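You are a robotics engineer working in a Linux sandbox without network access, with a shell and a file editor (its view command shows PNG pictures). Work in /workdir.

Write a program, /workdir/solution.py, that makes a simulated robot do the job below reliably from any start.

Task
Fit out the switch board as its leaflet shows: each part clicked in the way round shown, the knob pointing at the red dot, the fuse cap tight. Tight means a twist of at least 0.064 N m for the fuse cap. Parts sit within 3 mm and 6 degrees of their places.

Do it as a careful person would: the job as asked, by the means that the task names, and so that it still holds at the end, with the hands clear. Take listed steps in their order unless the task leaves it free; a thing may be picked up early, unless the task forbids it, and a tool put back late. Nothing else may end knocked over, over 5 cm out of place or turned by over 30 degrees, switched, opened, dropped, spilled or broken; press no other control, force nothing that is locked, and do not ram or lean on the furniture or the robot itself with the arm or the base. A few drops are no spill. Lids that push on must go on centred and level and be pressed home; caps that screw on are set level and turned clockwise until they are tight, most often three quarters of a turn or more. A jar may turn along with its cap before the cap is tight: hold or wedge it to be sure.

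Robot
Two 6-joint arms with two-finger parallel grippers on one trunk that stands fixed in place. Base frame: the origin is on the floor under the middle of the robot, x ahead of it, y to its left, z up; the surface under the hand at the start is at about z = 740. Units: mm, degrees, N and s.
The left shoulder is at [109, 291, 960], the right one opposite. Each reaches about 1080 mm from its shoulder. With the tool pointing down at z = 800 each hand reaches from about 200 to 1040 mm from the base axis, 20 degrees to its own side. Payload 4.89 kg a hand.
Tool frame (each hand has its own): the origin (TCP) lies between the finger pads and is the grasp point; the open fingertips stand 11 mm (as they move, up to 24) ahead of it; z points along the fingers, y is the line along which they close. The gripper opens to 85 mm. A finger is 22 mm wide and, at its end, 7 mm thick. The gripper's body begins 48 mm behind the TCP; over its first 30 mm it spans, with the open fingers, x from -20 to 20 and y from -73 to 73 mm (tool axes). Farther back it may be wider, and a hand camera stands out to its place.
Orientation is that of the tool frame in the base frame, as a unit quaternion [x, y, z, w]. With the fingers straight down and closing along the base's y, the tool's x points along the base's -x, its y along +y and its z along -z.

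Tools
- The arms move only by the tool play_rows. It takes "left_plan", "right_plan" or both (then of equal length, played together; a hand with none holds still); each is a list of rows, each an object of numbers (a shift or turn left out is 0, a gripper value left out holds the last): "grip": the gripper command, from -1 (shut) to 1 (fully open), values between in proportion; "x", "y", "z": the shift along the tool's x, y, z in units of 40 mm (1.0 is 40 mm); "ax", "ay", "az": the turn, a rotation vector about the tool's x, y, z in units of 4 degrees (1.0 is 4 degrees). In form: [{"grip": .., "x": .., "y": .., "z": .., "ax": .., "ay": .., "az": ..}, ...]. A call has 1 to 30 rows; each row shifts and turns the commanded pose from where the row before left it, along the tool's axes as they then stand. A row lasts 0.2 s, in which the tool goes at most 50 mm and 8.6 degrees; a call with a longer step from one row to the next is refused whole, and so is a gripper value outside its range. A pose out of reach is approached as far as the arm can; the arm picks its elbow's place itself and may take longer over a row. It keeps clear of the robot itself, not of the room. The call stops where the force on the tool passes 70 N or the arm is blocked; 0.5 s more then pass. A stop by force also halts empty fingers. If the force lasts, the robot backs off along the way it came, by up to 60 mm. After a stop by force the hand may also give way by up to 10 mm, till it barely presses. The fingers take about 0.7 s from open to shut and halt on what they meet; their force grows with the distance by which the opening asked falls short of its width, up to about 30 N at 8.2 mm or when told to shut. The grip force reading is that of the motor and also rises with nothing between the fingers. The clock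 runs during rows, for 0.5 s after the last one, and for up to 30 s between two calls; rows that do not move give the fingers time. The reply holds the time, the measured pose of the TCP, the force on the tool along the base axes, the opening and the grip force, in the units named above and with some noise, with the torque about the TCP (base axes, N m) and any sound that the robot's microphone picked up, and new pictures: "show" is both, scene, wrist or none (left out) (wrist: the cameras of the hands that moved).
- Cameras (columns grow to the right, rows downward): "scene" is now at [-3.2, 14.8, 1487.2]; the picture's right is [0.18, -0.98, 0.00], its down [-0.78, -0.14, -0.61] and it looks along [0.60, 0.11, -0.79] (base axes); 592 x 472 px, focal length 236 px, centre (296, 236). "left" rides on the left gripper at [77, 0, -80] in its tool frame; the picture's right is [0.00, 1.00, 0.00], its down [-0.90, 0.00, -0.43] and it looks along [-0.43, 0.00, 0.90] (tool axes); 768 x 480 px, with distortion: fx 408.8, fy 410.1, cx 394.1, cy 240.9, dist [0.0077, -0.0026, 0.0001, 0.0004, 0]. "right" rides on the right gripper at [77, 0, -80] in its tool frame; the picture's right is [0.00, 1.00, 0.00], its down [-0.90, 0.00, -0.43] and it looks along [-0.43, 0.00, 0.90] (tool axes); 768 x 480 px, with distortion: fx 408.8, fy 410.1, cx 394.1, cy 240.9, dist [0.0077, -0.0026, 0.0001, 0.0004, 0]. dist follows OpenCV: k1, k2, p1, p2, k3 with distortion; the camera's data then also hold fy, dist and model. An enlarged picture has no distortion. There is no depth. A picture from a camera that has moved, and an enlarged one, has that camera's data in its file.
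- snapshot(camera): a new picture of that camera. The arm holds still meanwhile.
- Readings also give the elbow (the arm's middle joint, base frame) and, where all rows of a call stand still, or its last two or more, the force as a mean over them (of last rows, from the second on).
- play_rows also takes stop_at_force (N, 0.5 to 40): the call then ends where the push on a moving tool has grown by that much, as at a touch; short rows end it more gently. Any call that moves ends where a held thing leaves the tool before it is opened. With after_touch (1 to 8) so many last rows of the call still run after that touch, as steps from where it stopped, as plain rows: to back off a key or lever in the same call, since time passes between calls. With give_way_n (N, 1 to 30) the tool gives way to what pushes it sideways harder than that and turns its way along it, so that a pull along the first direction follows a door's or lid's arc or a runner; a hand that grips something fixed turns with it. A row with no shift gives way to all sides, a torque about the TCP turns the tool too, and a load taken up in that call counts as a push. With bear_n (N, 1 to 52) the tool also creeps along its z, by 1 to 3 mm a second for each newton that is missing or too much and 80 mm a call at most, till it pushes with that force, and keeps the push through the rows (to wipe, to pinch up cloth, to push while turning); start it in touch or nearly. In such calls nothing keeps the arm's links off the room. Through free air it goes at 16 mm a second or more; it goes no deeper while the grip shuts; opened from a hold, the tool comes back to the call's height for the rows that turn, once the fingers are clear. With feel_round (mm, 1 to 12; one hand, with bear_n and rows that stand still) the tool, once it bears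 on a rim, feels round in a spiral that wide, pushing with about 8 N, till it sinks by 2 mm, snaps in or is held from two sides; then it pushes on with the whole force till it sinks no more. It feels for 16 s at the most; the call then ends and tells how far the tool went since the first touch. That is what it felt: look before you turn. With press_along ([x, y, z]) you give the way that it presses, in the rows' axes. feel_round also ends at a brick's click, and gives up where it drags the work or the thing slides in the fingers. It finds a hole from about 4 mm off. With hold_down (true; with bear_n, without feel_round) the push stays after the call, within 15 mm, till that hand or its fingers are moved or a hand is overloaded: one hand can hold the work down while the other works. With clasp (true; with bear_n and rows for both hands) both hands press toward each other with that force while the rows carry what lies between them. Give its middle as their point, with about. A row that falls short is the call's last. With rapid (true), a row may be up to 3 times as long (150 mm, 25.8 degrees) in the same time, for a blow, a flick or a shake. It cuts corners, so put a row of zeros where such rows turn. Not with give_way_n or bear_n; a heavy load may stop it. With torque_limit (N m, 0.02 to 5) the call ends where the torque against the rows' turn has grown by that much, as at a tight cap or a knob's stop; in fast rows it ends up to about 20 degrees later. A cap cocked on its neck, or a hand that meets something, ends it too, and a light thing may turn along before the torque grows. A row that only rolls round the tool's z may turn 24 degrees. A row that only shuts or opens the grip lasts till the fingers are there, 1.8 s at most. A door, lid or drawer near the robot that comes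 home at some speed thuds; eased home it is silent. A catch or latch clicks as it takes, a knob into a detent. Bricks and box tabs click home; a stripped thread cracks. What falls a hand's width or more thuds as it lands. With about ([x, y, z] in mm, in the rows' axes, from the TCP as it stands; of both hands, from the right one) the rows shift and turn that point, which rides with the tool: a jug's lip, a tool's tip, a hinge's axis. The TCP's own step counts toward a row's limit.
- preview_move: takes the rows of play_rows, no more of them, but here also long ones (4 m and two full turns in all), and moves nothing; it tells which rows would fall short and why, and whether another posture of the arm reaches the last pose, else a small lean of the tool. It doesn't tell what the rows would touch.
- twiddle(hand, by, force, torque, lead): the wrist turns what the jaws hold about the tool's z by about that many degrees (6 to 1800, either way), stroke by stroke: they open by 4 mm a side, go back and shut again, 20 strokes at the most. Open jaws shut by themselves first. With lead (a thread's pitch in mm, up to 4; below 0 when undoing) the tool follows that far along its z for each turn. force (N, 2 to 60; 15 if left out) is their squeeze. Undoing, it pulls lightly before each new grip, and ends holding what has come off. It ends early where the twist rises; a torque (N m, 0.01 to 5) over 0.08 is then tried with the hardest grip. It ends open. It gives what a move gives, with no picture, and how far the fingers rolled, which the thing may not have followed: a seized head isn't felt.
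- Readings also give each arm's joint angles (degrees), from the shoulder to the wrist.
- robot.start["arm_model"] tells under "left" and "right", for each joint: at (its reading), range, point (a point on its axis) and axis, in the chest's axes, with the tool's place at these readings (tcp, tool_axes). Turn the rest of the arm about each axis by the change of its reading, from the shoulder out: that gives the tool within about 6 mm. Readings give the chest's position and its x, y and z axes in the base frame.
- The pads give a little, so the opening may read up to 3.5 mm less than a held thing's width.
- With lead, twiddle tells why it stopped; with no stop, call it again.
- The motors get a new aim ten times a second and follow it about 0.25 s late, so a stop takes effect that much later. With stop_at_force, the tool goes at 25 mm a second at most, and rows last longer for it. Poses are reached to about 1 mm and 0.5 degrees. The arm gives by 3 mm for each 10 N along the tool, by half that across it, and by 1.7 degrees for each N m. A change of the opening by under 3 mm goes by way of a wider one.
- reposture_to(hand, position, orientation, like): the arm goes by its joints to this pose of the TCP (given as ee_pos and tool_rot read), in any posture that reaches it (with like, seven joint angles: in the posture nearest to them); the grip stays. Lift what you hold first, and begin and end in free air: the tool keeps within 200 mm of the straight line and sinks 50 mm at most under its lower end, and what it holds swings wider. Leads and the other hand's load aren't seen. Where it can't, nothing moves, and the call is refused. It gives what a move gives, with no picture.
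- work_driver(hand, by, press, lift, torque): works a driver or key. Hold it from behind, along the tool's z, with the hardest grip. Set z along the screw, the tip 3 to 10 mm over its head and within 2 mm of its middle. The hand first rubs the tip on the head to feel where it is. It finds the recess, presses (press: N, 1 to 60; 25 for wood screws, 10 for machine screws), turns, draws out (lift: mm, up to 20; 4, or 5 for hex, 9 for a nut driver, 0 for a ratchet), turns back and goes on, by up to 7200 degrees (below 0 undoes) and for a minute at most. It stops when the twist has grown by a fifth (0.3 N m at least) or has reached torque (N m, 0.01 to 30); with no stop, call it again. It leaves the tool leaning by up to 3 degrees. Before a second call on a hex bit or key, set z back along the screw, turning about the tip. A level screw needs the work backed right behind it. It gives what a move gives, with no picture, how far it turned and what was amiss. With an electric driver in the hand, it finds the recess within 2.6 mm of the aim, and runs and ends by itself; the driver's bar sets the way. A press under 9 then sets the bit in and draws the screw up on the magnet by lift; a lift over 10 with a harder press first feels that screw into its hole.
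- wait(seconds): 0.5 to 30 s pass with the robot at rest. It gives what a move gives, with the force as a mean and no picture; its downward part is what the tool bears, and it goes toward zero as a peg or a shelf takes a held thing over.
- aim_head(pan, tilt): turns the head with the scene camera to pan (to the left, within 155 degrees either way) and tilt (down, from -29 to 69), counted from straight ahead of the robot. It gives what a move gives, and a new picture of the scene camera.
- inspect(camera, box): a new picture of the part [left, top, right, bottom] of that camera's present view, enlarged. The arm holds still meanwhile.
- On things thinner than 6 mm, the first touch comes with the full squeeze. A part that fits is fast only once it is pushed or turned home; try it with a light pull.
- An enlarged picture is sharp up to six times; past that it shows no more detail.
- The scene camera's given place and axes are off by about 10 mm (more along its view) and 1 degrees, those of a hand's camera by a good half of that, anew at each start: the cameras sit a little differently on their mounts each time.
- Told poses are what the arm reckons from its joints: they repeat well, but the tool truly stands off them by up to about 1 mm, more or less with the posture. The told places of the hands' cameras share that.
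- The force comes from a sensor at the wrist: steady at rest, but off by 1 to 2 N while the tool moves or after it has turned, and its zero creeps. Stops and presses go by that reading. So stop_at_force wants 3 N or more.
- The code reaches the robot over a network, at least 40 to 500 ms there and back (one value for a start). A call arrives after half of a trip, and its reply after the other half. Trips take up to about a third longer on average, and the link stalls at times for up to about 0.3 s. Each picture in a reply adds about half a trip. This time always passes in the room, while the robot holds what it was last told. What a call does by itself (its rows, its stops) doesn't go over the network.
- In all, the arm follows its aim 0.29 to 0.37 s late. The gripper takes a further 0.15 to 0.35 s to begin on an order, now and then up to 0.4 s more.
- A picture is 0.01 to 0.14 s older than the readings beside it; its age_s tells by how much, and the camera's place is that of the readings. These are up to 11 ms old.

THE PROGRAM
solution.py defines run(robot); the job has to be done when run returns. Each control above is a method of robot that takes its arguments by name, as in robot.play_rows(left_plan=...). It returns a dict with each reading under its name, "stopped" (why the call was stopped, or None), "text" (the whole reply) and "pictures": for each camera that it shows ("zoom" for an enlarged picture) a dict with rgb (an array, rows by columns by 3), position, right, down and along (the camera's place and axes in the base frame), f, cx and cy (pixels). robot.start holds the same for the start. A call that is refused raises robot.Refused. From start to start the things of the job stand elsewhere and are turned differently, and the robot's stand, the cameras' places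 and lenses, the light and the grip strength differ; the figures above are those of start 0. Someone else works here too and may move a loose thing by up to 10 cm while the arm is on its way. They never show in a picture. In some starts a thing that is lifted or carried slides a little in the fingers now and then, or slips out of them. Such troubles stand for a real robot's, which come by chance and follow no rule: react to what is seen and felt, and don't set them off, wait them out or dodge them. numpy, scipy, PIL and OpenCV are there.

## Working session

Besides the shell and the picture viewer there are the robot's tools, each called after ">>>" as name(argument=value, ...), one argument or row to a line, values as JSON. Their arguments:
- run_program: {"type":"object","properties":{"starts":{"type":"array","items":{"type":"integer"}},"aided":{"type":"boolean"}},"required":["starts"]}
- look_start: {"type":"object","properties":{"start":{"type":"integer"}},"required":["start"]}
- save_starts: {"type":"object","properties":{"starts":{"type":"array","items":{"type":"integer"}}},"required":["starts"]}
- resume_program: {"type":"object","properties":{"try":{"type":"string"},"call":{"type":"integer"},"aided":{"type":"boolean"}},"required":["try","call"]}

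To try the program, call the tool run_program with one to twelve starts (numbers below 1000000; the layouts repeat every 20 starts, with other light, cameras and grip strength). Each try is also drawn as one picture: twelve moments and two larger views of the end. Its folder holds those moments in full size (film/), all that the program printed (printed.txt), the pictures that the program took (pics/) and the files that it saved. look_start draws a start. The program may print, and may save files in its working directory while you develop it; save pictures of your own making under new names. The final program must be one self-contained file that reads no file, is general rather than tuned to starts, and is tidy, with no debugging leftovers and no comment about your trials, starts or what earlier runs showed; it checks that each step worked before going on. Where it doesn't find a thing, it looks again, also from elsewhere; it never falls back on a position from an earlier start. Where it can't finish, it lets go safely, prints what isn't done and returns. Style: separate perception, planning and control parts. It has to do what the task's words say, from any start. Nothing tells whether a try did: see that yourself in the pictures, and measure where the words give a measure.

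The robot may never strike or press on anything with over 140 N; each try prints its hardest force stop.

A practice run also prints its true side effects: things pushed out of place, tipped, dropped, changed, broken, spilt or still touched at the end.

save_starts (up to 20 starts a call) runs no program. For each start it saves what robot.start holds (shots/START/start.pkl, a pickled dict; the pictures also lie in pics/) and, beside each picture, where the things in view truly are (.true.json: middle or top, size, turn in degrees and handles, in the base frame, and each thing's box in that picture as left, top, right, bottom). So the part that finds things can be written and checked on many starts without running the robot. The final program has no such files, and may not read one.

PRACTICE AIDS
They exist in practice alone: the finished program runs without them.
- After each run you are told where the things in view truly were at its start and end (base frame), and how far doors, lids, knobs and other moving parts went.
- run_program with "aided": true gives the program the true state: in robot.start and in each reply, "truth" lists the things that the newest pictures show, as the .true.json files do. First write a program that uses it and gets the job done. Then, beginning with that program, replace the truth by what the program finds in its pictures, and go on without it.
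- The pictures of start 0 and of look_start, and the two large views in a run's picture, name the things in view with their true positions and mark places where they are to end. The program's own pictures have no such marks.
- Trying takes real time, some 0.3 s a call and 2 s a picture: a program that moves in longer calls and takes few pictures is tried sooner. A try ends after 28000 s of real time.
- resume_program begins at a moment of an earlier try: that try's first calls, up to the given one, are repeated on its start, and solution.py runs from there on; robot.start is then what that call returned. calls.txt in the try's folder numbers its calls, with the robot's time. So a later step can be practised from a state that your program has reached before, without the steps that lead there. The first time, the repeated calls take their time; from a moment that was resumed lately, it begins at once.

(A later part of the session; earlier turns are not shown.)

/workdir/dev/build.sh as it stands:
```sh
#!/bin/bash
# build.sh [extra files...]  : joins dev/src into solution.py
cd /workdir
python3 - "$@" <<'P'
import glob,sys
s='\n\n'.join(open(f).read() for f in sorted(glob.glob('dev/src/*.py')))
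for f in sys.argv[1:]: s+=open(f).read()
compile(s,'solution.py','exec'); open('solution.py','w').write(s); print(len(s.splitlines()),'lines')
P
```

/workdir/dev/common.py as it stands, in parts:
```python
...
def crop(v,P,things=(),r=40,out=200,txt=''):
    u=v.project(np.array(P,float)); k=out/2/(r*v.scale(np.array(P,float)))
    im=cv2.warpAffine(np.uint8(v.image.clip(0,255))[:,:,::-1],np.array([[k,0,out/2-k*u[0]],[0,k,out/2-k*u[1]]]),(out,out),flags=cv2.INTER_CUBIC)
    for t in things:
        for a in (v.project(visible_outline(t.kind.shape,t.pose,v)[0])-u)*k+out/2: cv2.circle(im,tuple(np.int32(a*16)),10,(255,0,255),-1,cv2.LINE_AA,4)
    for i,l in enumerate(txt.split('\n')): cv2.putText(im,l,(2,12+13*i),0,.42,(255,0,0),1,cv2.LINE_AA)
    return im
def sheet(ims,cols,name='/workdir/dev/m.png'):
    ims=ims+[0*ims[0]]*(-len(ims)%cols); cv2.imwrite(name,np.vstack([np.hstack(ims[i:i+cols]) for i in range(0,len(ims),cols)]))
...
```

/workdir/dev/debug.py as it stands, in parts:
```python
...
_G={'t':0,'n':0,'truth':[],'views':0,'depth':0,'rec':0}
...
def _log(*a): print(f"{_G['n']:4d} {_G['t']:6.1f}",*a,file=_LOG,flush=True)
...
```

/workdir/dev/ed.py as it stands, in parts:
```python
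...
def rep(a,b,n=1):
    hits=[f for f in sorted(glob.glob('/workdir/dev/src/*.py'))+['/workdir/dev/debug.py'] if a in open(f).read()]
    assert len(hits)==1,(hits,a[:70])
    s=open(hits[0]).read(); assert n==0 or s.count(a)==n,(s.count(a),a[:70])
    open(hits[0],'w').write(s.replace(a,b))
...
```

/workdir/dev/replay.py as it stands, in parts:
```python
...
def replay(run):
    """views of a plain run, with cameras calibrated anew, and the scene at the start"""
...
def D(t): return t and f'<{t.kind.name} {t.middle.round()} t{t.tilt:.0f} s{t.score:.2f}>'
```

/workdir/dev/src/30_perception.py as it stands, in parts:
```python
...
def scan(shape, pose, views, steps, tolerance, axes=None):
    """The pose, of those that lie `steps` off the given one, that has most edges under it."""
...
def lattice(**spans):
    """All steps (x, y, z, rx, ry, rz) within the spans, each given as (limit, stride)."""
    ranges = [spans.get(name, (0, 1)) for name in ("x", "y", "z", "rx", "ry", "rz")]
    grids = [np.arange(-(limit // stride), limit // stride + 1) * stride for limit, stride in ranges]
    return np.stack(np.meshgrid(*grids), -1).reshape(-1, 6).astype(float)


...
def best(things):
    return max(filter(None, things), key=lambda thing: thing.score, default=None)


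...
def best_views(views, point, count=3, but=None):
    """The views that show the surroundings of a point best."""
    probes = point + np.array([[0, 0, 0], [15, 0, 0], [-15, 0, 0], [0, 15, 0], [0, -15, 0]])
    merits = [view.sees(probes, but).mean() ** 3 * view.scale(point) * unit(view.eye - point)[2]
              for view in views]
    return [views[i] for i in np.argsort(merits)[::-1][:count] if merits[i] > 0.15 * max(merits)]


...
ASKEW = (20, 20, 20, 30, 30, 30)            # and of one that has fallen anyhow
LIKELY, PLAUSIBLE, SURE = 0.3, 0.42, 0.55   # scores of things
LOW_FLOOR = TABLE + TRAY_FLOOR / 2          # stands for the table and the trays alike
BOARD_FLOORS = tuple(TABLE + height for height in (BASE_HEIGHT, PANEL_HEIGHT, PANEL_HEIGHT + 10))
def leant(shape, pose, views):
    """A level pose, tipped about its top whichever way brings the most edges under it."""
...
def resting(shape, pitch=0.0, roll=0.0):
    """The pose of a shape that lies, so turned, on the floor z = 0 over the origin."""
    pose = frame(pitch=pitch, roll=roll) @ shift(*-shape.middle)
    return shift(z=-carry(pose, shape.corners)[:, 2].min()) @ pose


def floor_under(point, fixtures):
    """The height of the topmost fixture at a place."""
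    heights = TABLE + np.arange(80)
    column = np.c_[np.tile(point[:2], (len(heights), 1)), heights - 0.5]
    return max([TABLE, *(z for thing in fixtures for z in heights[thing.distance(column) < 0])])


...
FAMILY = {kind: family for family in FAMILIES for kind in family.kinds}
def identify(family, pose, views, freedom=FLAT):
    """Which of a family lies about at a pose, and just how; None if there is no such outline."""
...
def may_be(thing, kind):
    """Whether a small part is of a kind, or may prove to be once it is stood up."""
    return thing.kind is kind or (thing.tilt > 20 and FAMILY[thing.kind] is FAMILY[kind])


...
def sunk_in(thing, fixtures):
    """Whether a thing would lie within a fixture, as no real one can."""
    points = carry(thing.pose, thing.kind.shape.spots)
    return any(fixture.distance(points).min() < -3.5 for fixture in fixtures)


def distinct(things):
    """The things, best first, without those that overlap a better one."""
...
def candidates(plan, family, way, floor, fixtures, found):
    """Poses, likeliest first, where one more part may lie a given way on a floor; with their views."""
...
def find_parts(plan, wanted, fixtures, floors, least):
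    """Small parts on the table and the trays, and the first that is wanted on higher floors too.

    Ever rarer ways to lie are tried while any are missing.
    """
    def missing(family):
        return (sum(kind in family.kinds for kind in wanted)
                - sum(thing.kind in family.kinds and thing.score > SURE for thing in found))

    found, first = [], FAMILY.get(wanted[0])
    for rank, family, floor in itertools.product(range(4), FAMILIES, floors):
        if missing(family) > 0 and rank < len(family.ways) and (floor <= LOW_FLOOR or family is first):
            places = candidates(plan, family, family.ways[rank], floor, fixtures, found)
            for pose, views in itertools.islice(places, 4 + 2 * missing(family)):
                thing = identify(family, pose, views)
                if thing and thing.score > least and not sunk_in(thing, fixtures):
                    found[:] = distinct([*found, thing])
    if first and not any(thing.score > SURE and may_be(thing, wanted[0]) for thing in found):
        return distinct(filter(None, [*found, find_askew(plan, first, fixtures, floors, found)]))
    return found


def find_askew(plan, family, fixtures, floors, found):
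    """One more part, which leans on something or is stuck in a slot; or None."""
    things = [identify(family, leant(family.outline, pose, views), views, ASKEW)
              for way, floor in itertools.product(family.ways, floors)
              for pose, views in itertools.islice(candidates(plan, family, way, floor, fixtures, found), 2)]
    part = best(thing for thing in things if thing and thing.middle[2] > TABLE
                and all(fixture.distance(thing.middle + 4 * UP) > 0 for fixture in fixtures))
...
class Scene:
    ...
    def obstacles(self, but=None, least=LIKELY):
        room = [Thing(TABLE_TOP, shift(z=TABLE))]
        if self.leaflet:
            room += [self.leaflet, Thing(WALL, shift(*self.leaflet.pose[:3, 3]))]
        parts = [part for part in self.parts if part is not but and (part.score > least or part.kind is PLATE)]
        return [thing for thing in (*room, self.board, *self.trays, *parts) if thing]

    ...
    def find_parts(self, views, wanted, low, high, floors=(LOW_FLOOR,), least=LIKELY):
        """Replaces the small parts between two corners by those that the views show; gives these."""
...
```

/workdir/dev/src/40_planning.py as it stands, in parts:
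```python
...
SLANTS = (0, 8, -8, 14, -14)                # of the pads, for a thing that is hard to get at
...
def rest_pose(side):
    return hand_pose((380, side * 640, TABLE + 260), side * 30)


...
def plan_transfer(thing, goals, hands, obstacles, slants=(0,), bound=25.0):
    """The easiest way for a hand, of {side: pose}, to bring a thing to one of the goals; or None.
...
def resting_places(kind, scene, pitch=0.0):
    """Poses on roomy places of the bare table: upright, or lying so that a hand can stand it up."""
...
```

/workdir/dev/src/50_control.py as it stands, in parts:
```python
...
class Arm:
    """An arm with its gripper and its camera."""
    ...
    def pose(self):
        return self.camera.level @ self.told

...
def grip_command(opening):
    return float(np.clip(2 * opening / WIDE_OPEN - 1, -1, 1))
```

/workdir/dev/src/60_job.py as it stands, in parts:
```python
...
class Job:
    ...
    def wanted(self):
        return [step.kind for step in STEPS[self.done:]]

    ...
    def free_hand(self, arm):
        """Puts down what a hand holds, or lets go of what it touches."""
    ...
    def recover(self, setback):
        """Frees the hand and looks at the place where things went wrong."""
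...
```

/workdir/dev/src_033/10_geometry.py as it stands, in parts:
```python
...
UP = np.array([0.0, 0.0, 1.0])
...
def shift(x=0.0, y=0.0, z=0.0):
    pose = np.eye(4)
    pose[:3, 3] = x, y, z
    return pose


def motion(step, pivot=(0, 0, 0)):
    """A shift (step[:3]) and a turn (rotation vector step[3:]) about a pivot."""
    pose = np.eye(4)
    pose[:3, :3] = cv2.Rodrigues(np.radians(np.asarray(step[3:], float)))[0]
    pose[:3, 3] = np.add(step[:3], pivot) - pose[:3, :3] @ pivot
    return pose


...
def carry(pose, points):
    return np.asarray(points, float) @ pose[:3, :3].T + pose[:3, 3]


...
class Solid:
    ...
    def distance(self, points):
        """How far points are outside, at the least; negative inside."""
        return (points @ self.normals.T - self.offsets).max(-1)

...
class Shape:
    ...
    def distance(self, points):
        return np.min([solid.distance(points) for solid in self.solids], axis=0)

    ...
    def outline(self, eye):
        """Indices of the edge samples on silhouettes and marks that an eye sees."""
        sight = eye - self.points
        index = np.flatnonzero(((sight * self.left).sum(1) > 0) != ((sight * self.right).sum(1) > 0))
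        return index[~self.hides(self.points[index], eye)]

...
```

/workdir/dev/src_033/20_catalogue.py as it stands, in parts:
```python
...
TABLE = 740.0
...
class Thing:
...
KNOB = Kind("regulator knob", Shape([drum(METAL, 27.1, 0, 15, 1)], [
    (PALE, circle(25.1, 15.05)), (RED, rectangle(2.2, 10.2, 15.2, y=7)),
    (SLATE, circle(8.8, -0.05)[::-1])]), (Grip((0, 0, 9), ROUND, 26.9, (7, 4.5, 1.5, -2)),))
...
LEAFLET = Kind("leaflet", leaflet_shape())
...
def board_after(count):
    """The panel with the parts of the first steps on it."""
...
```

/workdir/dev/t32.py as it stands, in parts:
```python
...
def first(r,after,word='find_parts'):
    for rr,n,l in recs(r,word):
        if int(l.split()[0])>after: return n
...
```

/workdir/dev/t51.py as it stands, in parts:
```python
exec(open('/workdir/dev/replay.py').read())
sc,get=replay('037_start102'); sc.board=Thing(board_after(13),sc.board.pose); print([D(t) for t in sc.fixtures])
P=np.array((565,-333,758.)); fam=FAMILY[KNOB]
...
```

```bash
cd /workdir && cat dev/src/40_planning.py dev/src/50_control.py
```

```text
# =============================================================================
# Planning
# =============================================================================

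LEFT, RIGHT = 1, -1
DOWN = frame(pitch=180)
EYE = np.array([77.0, 0.0, -80.0])          # the hand camera, in the tool frame
GAZE = unit(np.array([-0.55, 0.0, 0.835]))  # the middle of what it sees past the fingers
TRAVEL_HEIGHT = TABLE + 102                 # clear of everything but the leaflet
HOVER = 45.0                                # how far back from a grasp the hand takes its last look
RELEASE = 7.0                               # how much the fingers open to let go
SLANTS = (0, 8, -8, 14, -14)                # of the pads, for a thing that is hard to get at


def hand_pose(position, yaw=0.0, pitch=0.0):
    return frame(position, yaw, pitch) @ DOWN


def looking_at(point, yaw=0.0, pitch=0.0, distance=0.0):
    """The tool's pose that has a point in the middle of the view."""
    return hand_pose(point, yaw, pitch) @ shift(*(-EYE - distance * GAZE))


def rest_pose(side):
    return hand_pose((380, side * 640, TABLE + 260), side * 30)


def survey_poses(side, turn):
    """Poses from which a hand sees its half of the table; they differ from turn to turn."""
    across, yaw = ((0, 0), (60, 25), (-60, -25))[turn % 3]
    return [looking_at((x, side * 280 + y + across, TABLE + 410), yaw, pitch)
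            for x, y, pitch in ((610, 160, 17), (760, 110, 0), (720, 0, 17), (500, -20, 17), (390, 90, 17))]


class Posture:
    """How an arm stands, elbow up, when it holds its tool at a pose."""

    def __init__(self, side, tool):
        shoulder, wrist = np.array([60, side * 420, 960]), carry(tool, (0, 0, -242))
        span = np.linalg.norm((wrist - shoulder)[:2])
        self.heading = bearing(wrist - shoulder) + side * np.degrees(np.arcsin(min(1, 133.9 / span)))
        ahead = np.array([np.cos(np.radians(self.heading)), np.sin(np.radians(self.heading)), 0])
        across = np.cross(UP, ahead)
        link = unit(np.cross(tool[:3, 2], across))
        inner = wrist - 100 * link
        self.roll = bearing([-link @ tool[:3, 0], -link @ tool[:3, 1]])
        self.joints = np.array([wrist, inner, inner + side * 65 * across, inner + side * 130 * across])
        # How far it is from being stretched out, folded up, at the trunk or at the other arm.
        self.spare = min(817 - np.linalg.norm(inner + side * 133.9 * across - shoulder),
                         (inner - shoulder) @ ahead - 140, self.joints[:, 0].min() - 180,
                         10 * (side * self.heading + 58))
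        self.cramped = tool[2, 2] > -0.6 and 55 < self.roll < 135     # the camera at the forearm

    @property
    def easy(self):
        return self.spare > 10 and abs(self.roll) < 168 and not self.cramped


@functools.lru_cache(maxsize=None)
def hand_hull(opening):
    """Balls (x, y, z, radius) that cover the fingers, the gripper and its camera."""
    balls = [(80, y, -100, 25) for y in (-10, 10)] + [(-42, 0, z, 25) for z in (-98, -115)]
    balls += [(0, 0, z, 45) for z in (-115, -150, -185)] + [(0, y, -72, 27) for y in range(-50, 51, 25)]
    for solid, spacing in zip(finger_solids(opening), itertools.cycle((3.5, 4, 9, 12))):
        back, front = solid.rings
        ring = np.vstack([front, *(along_edge(a, b, spacing) for a, b in zip(front, np.roll(front, 1, 0)))])
        for z in np.arange(front[0, 2], back[0, 2], -1.5 * spacing):
            balls += [(x, y, z, 0) for x, y, _ in ring]
    return np.array(balls, float)


def swept_balls(side, tool, opening, load=None):
    """The centres and radii of balls round the wrist, the hand and what it holds."""
    balls = hand_hull(round(opening))
    if load:
        balls = np.vstack([balls, np.pad(carry(load.pose, load.kind.shape.points[::8]), ((0, 0), (0, 1)))])
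    joints = Posture(side, tool).joints
    return np.vstack([carry(tool, balls[:, :3]), joints]), np.r_[balls[:, 3], np.full(len(joints), 65)]


def clearance(centres, radii, things, enough=20.0):
    """The least gap between some balls and the things, as far as it is under `enough`."""
    least = enough
    for thing in things:
        near = np.linalg.norm(centres - thing.middle, axis=1) < thing.kind.shape.radius + radii + least
        if near.any():
            least = min(least, (thing.distance(centres[near]) - radii[near]).min())
    return least


def raised(side, tool, opening, load=None, extra=0.0):
    """A pose lifted until the hand and its load are at the height of travel."""
    centres, radii = swept_balls(side, tool, opening, load)
    return shift(z=max(0, TRAVEL_HEIGHT + extra - (centres[:, 2] - radii).min())) @ tool


def straight_way(side, start, goal, stride):
    """Poses, a row apart, on a straight line; the tool rolls the way that its joint allows."""
    ends = []
    for pose in (start, goal):
        lean = unit(np.cross(-UP, pose[:3, 2])) * angle_between(-UP, pose[:3, 2])
        posture = Posture(side, pose)
        about = posture.heading + posture.roll
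        yaw = bearing(-(motion(np.r_[0, 0, 0, -lean]) @ pose)[:3, 0])
        ends.append(np.r_[pose[:3, 3], lean, about + wrap(yaw - about)])
    change = ends[1] - ends[0]
    count = int(max(np.linalg.norm(change[:3]) / stride, (np.linalg.norm(change[3:6]) + abs(change[6])) / 8)) + 1
    return [motion(x[:6]) @ frame(yaw=x[6]) @ DOWN for x in np.linspace(*ends, count + 1)[1:]]


def plan_route(side, start, goal, opening, load, obstacles):
    """Poses that lead up, across and down to a goal, round the leaflet; None if there is no way."""
    for extra, back in sorted(itertools.product((0, 50, 120, 200), (0, 120, 240)), key=sum):
        stops = [raised(side, pose, opening, load, extra) for pose in (start, goal)]
        if back:
            limit = max(stop[0, 3] for stop in stops) - back
            stops[1:1] = [shift(x=min(0, limit - stop[0, 3])) @ stop for stop in stops]
        across = [pose for a, b in zip(stops, stops[1:]) for pose in straight_way(side, a, b, 45)]
        gaps = [clearance(*swept_balls(side, pose, opening, load), obstacles) for pose in (stops[0], *across)]
        if min(gaps) >= min(12, gaps[0], gaps[-1]) - 1 and all(Posture(side, pose).spare > -5 for pose in across):
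            up, down = (straight_way(side, a, b, 35) if apart(a, b)[0] > 0 else []
                        for a, b in ((start, stops[0]), (stops[-1], goal)))
            return up + across + down
    return None


def viewpoints(side, point, distance, obstacles):
    """Up to three poses, well apart, from which a hand sees a point."""
    poses = []
    heading = Posture(side, hand_pose(point)).heading / 2
    for yaw, pitch in ((-70, 20), (0, -12), (70, 20)):
        options = [looking_at(point, heading + yaw * share, pitch - lean, distance)
                   for lean in (0, 12, 24) for share in (1, 0.6)]
        poses += [pose for pose in options if Posture(side, pose).easy
                  and clearance(*swept_balls(side, pose, 85), obstacles, 30) >= 30][:1]
    return poses


@functools.lru_cache(maxsize=None)
def grasps(kind, slants):
    """The sides from which a thing can be held: their grips, costs, and the tool's poses in its frame."""
    grips, costs, holds = zip(*(
        (grip, grip.cost + abs(slant) / 3,
         hand_pose(grip.point, yaw, pitch) @ frame(roll=slant) @ shift(z=-fingertip_reach(grip.width)))
        for grip in kind.grips for yaw in grip.yaws for pitch in range(-180, 180, 15) for slant in slants))
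    return grips, np.array(costs), np.array(holds)


def grip_offsets(grip):
    """The (cost, shift of the tool, room between the fingers) of a grip's variants, best first."""
    return sorted(((0.35 * (grip.depths[0] - depth + abs(aside)) + price, shift(aside, 0, depth), room)
                   for depth in grip.depths for aside in (0, 4, -4, 8, -8)
                   for room, price in ((12, 0), (6, 0.7))), key=lambda offset: offset[0])


def leaning_cost(ups):
    """The cost of a tool's lean, from where "up" lies in its own axes."""
    tilt = np.degrees(np.arccos(np.clip(-ups[..., 2], -1, 1)))
    return np.where(tilt < 65, tilt / 15 + (tilt / 30) ** 2 + 8 * np.abs(ups[..., 1]), np.inf)


def rolling_cost(a, b):
    return abs(a.roll - b.roll) / 250 + max(0, abs(b.roll) - 130) / 60


def approachable(side, tool, obstacles):
    """Whether the arm and the gripper's body, if not the fingers, get to about a pose."""
    hover = tool @ shift(z=-HOVER)
    if not all(Posture(side, pose).easy for pose in (tool, hover, shift(z=50) @ hover)):
        return False
    centres, radii = swept_balls(side, tool, 0)
    return clearance(centres[radii > 0], radii[radii > 0], obstacles, 1) > -5


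def crowding_cost(side, tool, openings, obstacles):
    """The cost of working at a pose with the fingers between two openings; infinite if it can't be."""
    balls = [swept_balls(side, tool, openings[0]), swept_balls(side, tool, openings[1]),
             swept_balls(side, tool @ shift(z=-HOVER), openings[1])]
    centres, radii = map(np.concatenate, zip(*balls))
    if clearance(centres, radii, obstacles, 1) < 0.6:
        return np.inf
    return 0.8 * (4 - clearance(centres + 2.5 * UP, radii, obstacles, 4))


@dataclass
class Transfer:
    """How a hand takes a thing, and where it will stand when the thing is at its goal."""
    thing: Thing
    side: int
    width: float
    opening: float
    hold: np.ndarray        # the tool's pose in the frame of the thing
    pick: np.ndarray
    place: np.ndarray


def plan_placing(side, tool, hold, width, goals, obstacles, bound=np.inf):
    """The cost and the tool's pose for the easiest of some goals of a held thing."""
    places = goals @ hold
    costs = leaning_cost(places[:, 2, :3]) + np.linalg.norm(places[:, :3, 0] - tool[:3, 0], axis=1) / 50
    distances = np.linalg.norm(places[:, :3, 3] - tool[:3, 3], axis=1)
    costs += (distances - distances.min(initial=np.inf)) / 500
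    easiest, start = (np.inf, None), Posture(side, tool)
    for i in np.argsort(costs)[:min(150, (costs < bound).sum())]:
        cost = costs[i] + rolling_cost(start, Posture(side, places[i]))
        if cost < bound - 0.2 and approachable(side, places[i], obstacles):
            cost += crowding_cost(side, places[i], (width, width + RELEASE), obstacles)
            if cost < bound:
                easiest, bound = (cost, places[i]), cost
    return easiest


def plan_transfer(thing, goals, hands, obstacles, slants=(0,), bound=25.0):
    """The easiest way for a hand, of {side: pose}, to bring a thing to one of the goals; or None.

    A hand that comes at a slant holds the thing by its edges, which is less exact.
    """
    grips, prices, holds = grasps(thing.kind, slants)
    placing = leaning_cost(np.unique(goals[:, 2, :3].round(2), axis=0) @ holds[:, :3, :3]).min(1, initial=np.inf)
    ways = {side: np.linalg.norm(pose[:3, 3] - thing.middle) / 500 - side * thing.middle[1] / 400
            for side, pose in hands.items()}
    picks, options = thing.pose @ holds, []
    for side in hands:
        costs = leaning_cost(picks[:, 2, :3]) + prices + ways[side] - min(ways.values())
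        start = Posture(side, hands[side])
        options += [(costs[i] + rolling_cost(start, Posture(side, picks[i])), side, i, picks[i])
                    for i in np.flatnonzero(costs + placing < bound)]
    easiest, effort = None, 2500
    for base, side, i, pick in sorted(options, key=lambda option: option[0] + placing[option[2]]):
        if base + placing[i] > bound - 0.2 or effort < 0:
            break
        width = grips[i].width
        for price, offset, room in grip_offsets(grips[i]) if approachable(side, pick, obstacles) else ():
            if base + price + placing[i] > bound - 0.2:
                break
            cost = base + price + crowding_cost(side, pick @ offset, (width, width + room), obstacles)
            effort -= 10 if easiest else 1
            if cost + placing[i] < bound:
                effort -= 10
                rest, place = plan_placing(side, pick, holds[i] @ offset, width, goals, obstacles, bound - cost)
                if place is not None:
                    bound = cost + rest
                    easiest = Transfer(thing, side, width, width + room, holds[i] @ offset, pick @ offset, place)
    return easiest


def seats(step, board, height):
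    """The poses, all alike, of a step's part at a height above its seat."""
    return np.array([board.pose @ step.seat @ frame((0, 0, height), turn) for turn in step.kind.turns])


def resting_places(kind, scene, pitch=0.0):
    """Poses on roomy places of the bare table: upright, or lying so that a hand can stand it up."""
    spots, things = [], [thing for thing in scene.obstacles() if thing.kind is not TABLE_TOP]
    points = np.array([point for point in scene.bare if point[0] > scene.area[0][0] + 70
                       and any(Posture(side, hand_pose(point + 100 * UP)).spare > 60 for side in (LEFT, RIGHT))])
    room = np.min([thing.distance(points + 8 * UP) for thing in things], axis=0)
    merit = np.minimum(room - kind.shape.radius, 60) - np.abs(points[:, 1]) / 10
    for i in np.argsort(-merit):
        if room[i] > kind.shape.radius + 10 and all(np.linalg.norm(points[i] - spot) > 50 for spot in spots):
            spots.append(points[i])

    def rightable(spot, yaw):
        return any(approachable(side, hand_pose(spot + 25 * UP, yaw + turn, lean), things)
                   for side in (LEFT, RIGHT) for turn, lean in ((0, 45), (180, -45)))

    spins = kind.grips[0].yaws if pitch else (0,)
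    rest = resting(kind.shape, pitch)
    return np.reshape([frame(spot, yaw) @ rest @ frame(yaw=spin)
                       for spot, yaw in itertools.product(spots[:10], range(0, 360, 30))
                       if not pitch or rightable(spot, yaw) for spin in spins], (-1, 4, 4))
# =============================================================================
# Control
# =============================================================================

WIDE_OPEN = 85.0
OVERRUN = 120.0     # how far a hand travels on before it notes a loss


class Setback(Exception):
    """Something did not go as planned, and calls for a new look, at a place or under the hand."""

    def __init__(self, reason, place=None, span=50.0):
        super().__init__(reason)
        self.place, self.span = place, span


class Arm:
    """An arm with its gripper and its camera."""

    def __init__(self, robot, side, sounds):
        self.robot, self.side, self.sounds = robot, side, sounds
        self.name = "left" if side == LEFT else "right"
        self.camera = Camera()
        self.reply = robot.start
        self.load = None        # what it holds, in the tool frame
        self.width = 0.0        # and how wide that is
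        self.squeezing = False
        picture = robot.start["pictures"][self.name]
        self.first_view = View(picture, self.camera, self.told, self.opening)

    @property
    def told(self):
        pose = shift(*self.reply[f"{self.name}_ee_pos"])
        pose[:3, :3] = Rotation.from_quat(self.reply[f"{self.name}_tool_rot"]).as_matrix()
        return pose

    @property
    def pose(self):
        return self.camera.level @ self.told

    @property
    def opening(self):
        return self.reply[f"{self.name}_opening"]

    @property
    def yaw(self):
        return bearing(-self.pose[:3, 0])

    @property
    def fingertips(self):
        return carry(self.pose, (0, 0, fingertip_reach(self.opening)))

    @property
    def held(self):
        return self.load and self.load.moved(self.pose)

    def note(self, reply):
        before, self.reply = self.fingertips, reply
        if self.load and abs(self.opening - self.width) > 4:
            name, self.width = self.load.kind.name, self.opening
            self.load = self.load.moved(shift(z=12)) if self.opening > 3 else None
            back = before - self.fingertips
            raise Setback(f"the {name} slipped from the grip",
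                          self.fingertips + unit(back) * min(np.linalg.norm(back), OVERRUN), span=180)

    def call(self, tool, **arguments):
        try:
            reply = getattr(self.robot, tool)(**arguments)
        except self.robot.Refused as refusal:
            raise Setback(f"{tool} was refused: {refusal}") from refusal
        for line in reply["text"].splitlines():
            if line.startswith("heard"):
                self.sounds += re.findall("snap|pop", line)
        return reply

    def play(self, rows, **options):
        """Plays rows; gives the reason why they were stopped, or None."""
        for first in range(0, len(rows), 30):
            self.note(self.call("play_rows", **{f"{self.name}_plan": rows[first:first + 30]}, **options))
            if self.reply["stopped"]:
                break
        return self.reply["stopped"]

    def rows(self, poses):
        rows = []
        for before, after in zip([self.pose, *poses], poses):
            step = inverse(before) @ after
            values = np.r_[step[:3, 3] / 40, turn_of(step) / 4]
            rows.append(dict(zip(("x", "y", "z", "ax", "ay", "az"), values.tolist())))
        return rows

    def follow(self, poses, opening=None):
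        """Goes through free air; tells whether it got to the end."""
        rows = self.rows(poses) + [{}]
        if opening is not None:
            rows[len(rows) // 3]["grip"] = grip_command(opening)
            self.squeezing = False
        stopped = self.play(rows)
        if stopped and "left the tool" not in stopped:
            raise Setback(f"the {self.name} arm was {stopped}")
        return not stopped

    def move(self, goal, stride=20.0):
        """Goes straight to a pose that is near."""
        for _ in range(3):
            if self.follow(straight_way(self.side, self.pose, goal, stride)):
                return
        raise Setback(f"the {self.name} arm keeps stopping")

    def feel(self, goal, force, stride=2.5):
        """Goes toward a pose until it meets a force; tells whether it met one."""
        poses = straight_way(self.side, self.pose, goal, stride)
        return bool(self.play(self.rows(poses), stop_at_force=force))

    def rub(self):
        """Leans on what the tool touches and circles outward, so that a part on a rim drops in."""
        turns = np.linspace(0.3, 2.3, 28)
        self.play(self.rows([shift(*carry(frame(yaw=360 * turn), (min(7, 6 * turn), 0, -3))) @ self.pose
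                             for turn in turns]))

    def wiggle(self):
        """Leans on the round part in hand and twists it to and fro, so that it slides off a chamfer."""
        self.play(self.rows([motion((0, 0, -4.5, 0, 0, 11 * np.sin(phase)), self.held.middle) @ self.pose
                             for phase in np.linspace(0, 6 * np.pi, 25)]))

    def back_off(self, distance):
        self.move(self.pose @ shift(z=-distance))

    def open_to(self, opening):
        self.squeezing = opening == 0
        self.play([{"grip": grip_command(opening)}])

    def grasp(self, thing, width):
        """Shuts the fingers on a thing, which they centre and square between them."""
        self.open_to(0)
        if not min(width - 2.5, 0.85 * width) < self.opening < width + 2.5:
            raise Setback(f"the fingers shut to {self.opening} mm on the {thing.kind.name}")
        self.load, self.width = thing, self.opening

    def release(self):
        self.load = None
        self.open_to(self.opening + RELEASE)

    def screw(self, torque, lead):
        """Turns what is between the fingers clockwise; gives the angle, and whether it met the torque."""
        self.open_to(0)
        self.note(self.call("twiddle", hand=self.name, by=720, force=20, torque=torque, lead=lead))
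        return abs(self.reply.get("fingers rolled", 0)), "torque asked" in (self.reply["stopped"] or "")

    def holds_twist(self, torque):
        """Whether what is between the fingers withstands a clockwise torque within a few degrees."""
        self.open_to(0)
        stopped = self.play([{"az": 0.3}] * 8, torque_limit=torque)
        self.release()
        return "torque" in (stopped or "")

    def look(self, thing=None):
        """A view of everything ahead, or enlarged round a thing."""
        first = self.first_view
        size, middle = first.size, first.size / 2
        if thing:
            point = carry(first.tool @ inverse(self.pose), thing.middle)
            zoom = np.clip(size[1] / first.scale(point) / (2 * thing.kind.shape.radius + 30), 1, 4)
            size = size / zoom
            middle = np.clip(first.project(point), size / 2, first.size - size / 2)
        box = np.round(np.r_[middle - size / 2, middle + size / 2]).astype(int).tolist()
        picture = self.call("inspect", camera=self.name, box=box)["pictures"]["zoom"]
        return View(picture, self.camera, self.told, self.opening)


def grip_command(opening):
    return float(np.clip(2 * opening / WIDE_OPEN - 1, -1, 1))
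```

```bash
cd /workdir && cat > dev/t53.py <<'E'
exec(open('/workdir/dev/replay.py').read())
sc,get=replay('037_start102'); sc.board=Thing(board_after(13),sc.board.pose)
P=np.array((565,-333,758.)); fam=FAMILY[KNOB]; ims=[]
for R,Lf in (((361,363,365,367,369),(372,374,376,378,380)),((407,409,411,413,415),(418,420,422,424,426)),((447,449,451,453,455),(458,461,463,465,467))):
    views=[get(n,-1) for n in R]+[get(n,1) for n in Lf]
    for v in views: v.covers=sc.fixtures
    vs=best_views(views,P+10*UP)
    start=shift(566,-334,floor_under(P,sc.fixtures))@resting(fam.outline,90)
    t0=time.process_time()
    p=scan(fam.outline,start,vs,lattice(x=(8,2),y=(8,2),rz=(180,15)),1.5); t1=time.process_time()
    for flip in (0,180):
        t=identify(fam,motion((0,0,0,0,0,flip),carry(p,fam.outline.middle))@p,vs)
        print(D(t),t.pose[:3,2],[round(f(KNOB.shape,t.pose,vs),2) for f in (support,discord,likeness,clutter)],t1-t0,time.process_time()-t1)
        ims+=[crop(v,P,[t],30,240) for v in vs]
sheet(ims,6)
E
python3 dev/t53.py
```

```text
<regulator knob [ 565. -333.  758.] t90 s0.57> [ 0.39 -0.92  0.  ] [np.float64(0.71), np.float64(0.18), 0.5, np.float64(0.0)] 0.086879873 0.5357962760000001
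<regulator knob [ 565. -332.  758.] t90 s0.24> [-0.42  0.91  0.  ] [np.float64(0.64), np.float64(0.21), np.float64(0.13), np.float64(0.01)] 0.086879873 1.057665617
<regulator knob [ 565. -332.  758.] t90 s0.32> [-0.42  0.91  0.  ] [np.float64(0.75), np.float64(0.25), np.float64(0.14), np.float64(0.03)] 0.1028359799999996 0.7671042050000003
<regulator knob [ 565. -333.  758.] t90 s0.67> [ 0.41 -0.91 -0.  ] [np.float64(0.83), np.float64(0.2), 0.5, np.float64(0.0)] 0.1028359799999996 1.5962149240000003
<regulator knob [ 565. -332.  758.] t90 s0.58> [ 0.4  -0.92  0.  ] [np.float64(0.73), np.float64(0.18), 0.5, np.float64(0.0)] 0.07316307899999952 0.5240039910000007
<regulator knob [ 565. -333.  758.] t90 s0.25> [-0.37  0.93  0.  ] [np.float64(0.68), np.float64(0.23), np.float64(0.13), np.float64(0.04)] 0.07316307899999952 1.0529165040000006
```

View /workdir/dev/m.png

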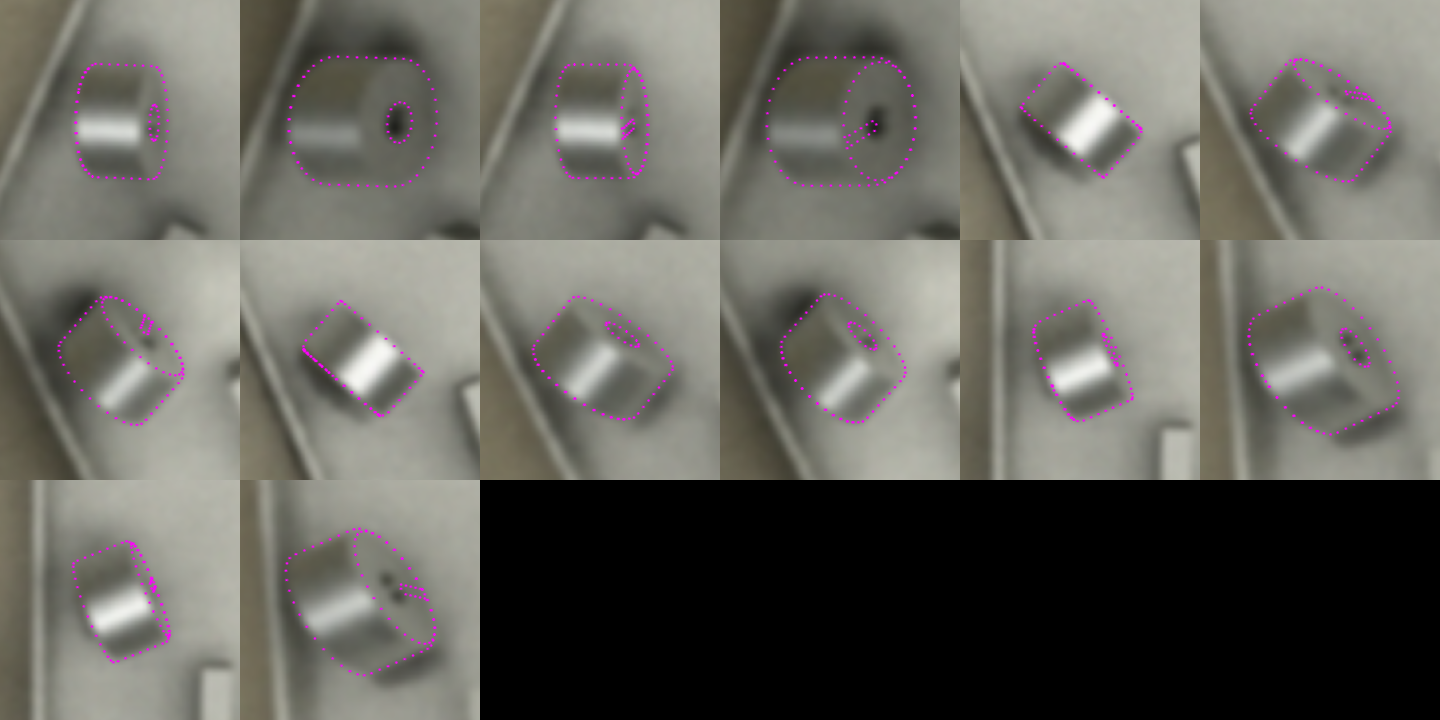

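```bash
cd /workdir && cat dev/ed.py && cp -r dev/src dev/src_036 && cat > /tmp/e.py <<'E'
exec(open('dev/ed.py').read())
rep('''    """The height of the topmost fixture at a place."""
    heights = TABLE + np.arange(80)
    column = np.c_[np.tile(point[:2], (len(heights), 1)), heights - 0.5]
    return max([TABLE, *(z for thing in fixtures for z in heights[thing.distance(column) < 0])])
''','''    """The height of the topmost level fixture at a place."""
    heights = TABLE + np.arange(80)
    column = np.c_[np.tile(point[:2], (len(heights), 1)), heights - 0.5]
    return max([TABLE, *(z for thing in fixtures if thing.kind is not LEAFLET
                         for z in heights[thing.distance(column) < 0])])
''')
rep('''    if first and not any(thing.score > SURE and may_be(thing, wanted[0]) for thing in found):
        return distinct(filter(None, [*found, find_askew(plan, first, fixtures, floors, found)]))
    return found


def find_askew(plan, family, fixtures, floors, found):
    """One more part, which leans on something or is stuck in a slot; or None."""
    things = [identify(family, leant(family.outline, pose, views), views, ASKEW)
              for way, floor in itertools.product(family.ways, floors)
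              for pose, views in itertools.islice(candidates(plan, family, way, floor, fixtures, found), 2)]
''','''    for find_fallen in (find_tumbled, find_askew):
        if first and not any(thing.score > SURE and may_be(thing, wanted[0]) for thing in found):
            places = [place for way, floor in itertools.product(first.ways, floors)
                      for place in itertools.islice(candidates(plan, first, way, floor, fixtures, found), 2)]
            found = distinct(filter(None, [*found, find_fallen(first, places, fixtures)]))
    return found


def tumbled(family, pose, views):
    """A part's pose rolled over into each of its ways to lie, and turned to where the edges are."""
    shape = family.outline
    foot = shift(*carry(pose, shape.middle)[:2], carry(pose, shape.corners)[:, 2].min())
    for pitch, roll, period in family.ways:
        steps = lattice(x=(8, 2), y=(8, 2), rz=(period / 2, 15))
        turned = scan(shape, foot @ resting(shape, pitch, roll), views, steps, 1.5)
        for turn in (0, 180) if period == 360 else (0,):
            yield motion((0, 0, 0, 0, 0, turn), carry(turned, shape.middle)) @ turned


def find_tumbled(family, places, fixtures):
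    """A part that lies another way up than it seemed to at one of some places; or None."""
    things = [identify(family, turned, views) for pose, views in places for turned in tumbled(family, pose, views)]
    return best(thing for thing in things if thing and thing.score > PLAUSIBLE and not sunk_in(thing, fixtures))


def find_askew(family, places, fixtures):
    """A part that leans on something, or is stuck in a slot, at one of some places; or None."""
    things = [identify(family, leant(family.outline, pose, views), views, ASKEW) for pose, views in places]
''')
E
python3 /tmp/e.py && cat > dev/t54.py <<'E'
exec(open('/workdir/dev/replay.py').read())
sc,get=replay('037_start102'); sc.board=Thing(board_after(13),sc.board.pose)
for R,Lf in (((361,363,365,367,369),(372,374,376,378,380)),((407,409,411,413,415),(418,420,422,424,426)),((447,449,451,453,455),(458,461,463,465,467))):
    views=[get(n,-1) for n in R]+[get(n,1) for n in Lf]
    t0=time.process_time(); F=sc.find_parts(views,[KNOB],*sc.area,(LOW_FLOOR,*BOARD_FLOORS)); print([D(t) for t in F],time.process_time()-t0)
hands={s:rest_pose(s) for s in (1,-1)}
for pitch in (0,88):
    T=plan_transfer(F[0],resting_places(KNOB,sc,pitch),hands,sc.obstacles(F[0]),SLANTS); print(pitch,T and (T.pick,T.place))
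E
python3 dev/t54.py
```

```text
import glob
def rep(a,b,n=1):
    hits=[f for f in sorted(glob.glob('/workdir/dev/src/*.py'))+['/workdir/dev/debug.py'] if a in open(f).read()]
    assert len(hits)==1,(hits,a[:70])
    s=open(hits[0]).read(); assert n==0 or s.count(a)==n,(s.count(a),a[:70])
    open(hits[0],'w').write(s.replace(a,b))
def between(a,b,new):
    """replace from the start of a up to (not including) b"""
    hits=[f for f in sorted(glob.glob('/workdir/dev/src/*.py')) if a in open(f).read()]
    assert len(hits)==1,(hits,a[:70])
    s=open(hits[0]).read(); assert s.count(a)==1,(s.count(a),a); i=s.index(a); j=s.index(b,i+1) if b else len(s)
    open(hits[0],'w').write(s[:i]+new+s[j:])
['<regulator knob [ 565. -333.  758.] t90 s0.57>', '<regulator knob [643. -18. 823.] t90 s0.40>', '<regulator knob [665. -17. 823.] t90 s0.31>'] 62.230356580999995
['<regulator knob [ 565. -333.  758.] t90 s0.63>'] 56.616395346000004
['<regulator knob [ 565. -333.  758.] t90 s0.64>', '<regulator knob [620. -22. 823.] t90 s0.38>'] 64.74598748600002
0 (array([[  -0.17,    0.94,   -0.29,  572.41],
       [   0.47,    0.34,    0.82, -353.21],
       [   0.87,   -0.  ,   -0.5 ,  773.89],
       [   0.  ,    0.  ,    0.  ,    1.  ]]), array([[ -0.43,  -0.87,   0.25, 387.53],
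       [ -0.75,   0.5 ,   0.43, -91.86],
       [ -0.5 ,   0.  ,  -0.87, 769.3 ],
       [  0.  ,   0.  ,   0.  ,   1.  ]]))
88 (array([[  -0.34,    0.94,    0.  ,  565.58],
       [   0.94,    0.34,   -0.  , -334.09],
       [  -0.  ,   -0.  ,   -1.  ,  779.8 ],
       [   0.  ,    0.  ,    0.  ,    1.  ]]), array([[  -0.5 ,    0.87,    0.02,  356.06],
       [   0.87,    0.5 ,   -0.03, -118.34],
       [  -0.03,    0.  ,   -1.  ,  776.1 ],
       [   0.  ,    0.  ,    0.  ,    1.  ]]))
```

```bash
cd /workdir && cat > dev/drops2.py <<'E'


# ---- fault injection for practice: lets each round part go three times on its way to the seat
_D={'n':{},'rng':None,'armed':False}
_play=Arm.play
def _play2(s,rows,**o):
    job=_G['job']
    if _D['rng'] is None: _D['rng']=np.random.default_rng(int(s.first_view.image.sum())%100000)
    if s.load and not o and len(rows)>5 and _D['armed'] and _D['n'].get(job.done,0)<3 and job.done>=11:
        _D['n'][job.done]=_D['n'].get(job.done,0)+1; rng=_D['rng']; _D['left']=6
        k=int(rng.integers(0,len(rows)-3))
        rows=[dict(r) for r in rows]+[{} for _ in range(6)]; _log('DROP',k,len(rows))
        rows[k]['grip']=grip_command(s.width+9); rows[k+2]['grip']=-1; rows=rows[:k+4]+[{},{},{}]
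    return _play(s,rows,**o)
Arm.play=_play2
_set_in=Job.set_in
def _set_in2(s,*a):
    _D['armed']=True
    try: return _set_in(s,*a)
    finally: _D['armed']=False
Job.set_in=_set_in2
def _persist2(s,action,*a,attempts):
    setback=None; _D['left']=attempts
    while _D['left']>0:
        _D['left']-=1
        try:
            if setback: s.recover(setback)
            return action(*a)
        except Setback as e:
            setback=e
            if 'to be found' in str(e): _D['left']-=3
    _log('SETBACK GAVE UP',setback)
    if s.done<11: raise setback
    s.free_hand(s.busy)
Job.persist=_persist2
E
dev/build.sh dev/debug.py dev/drops2.py
```

```text
2285 lines
```

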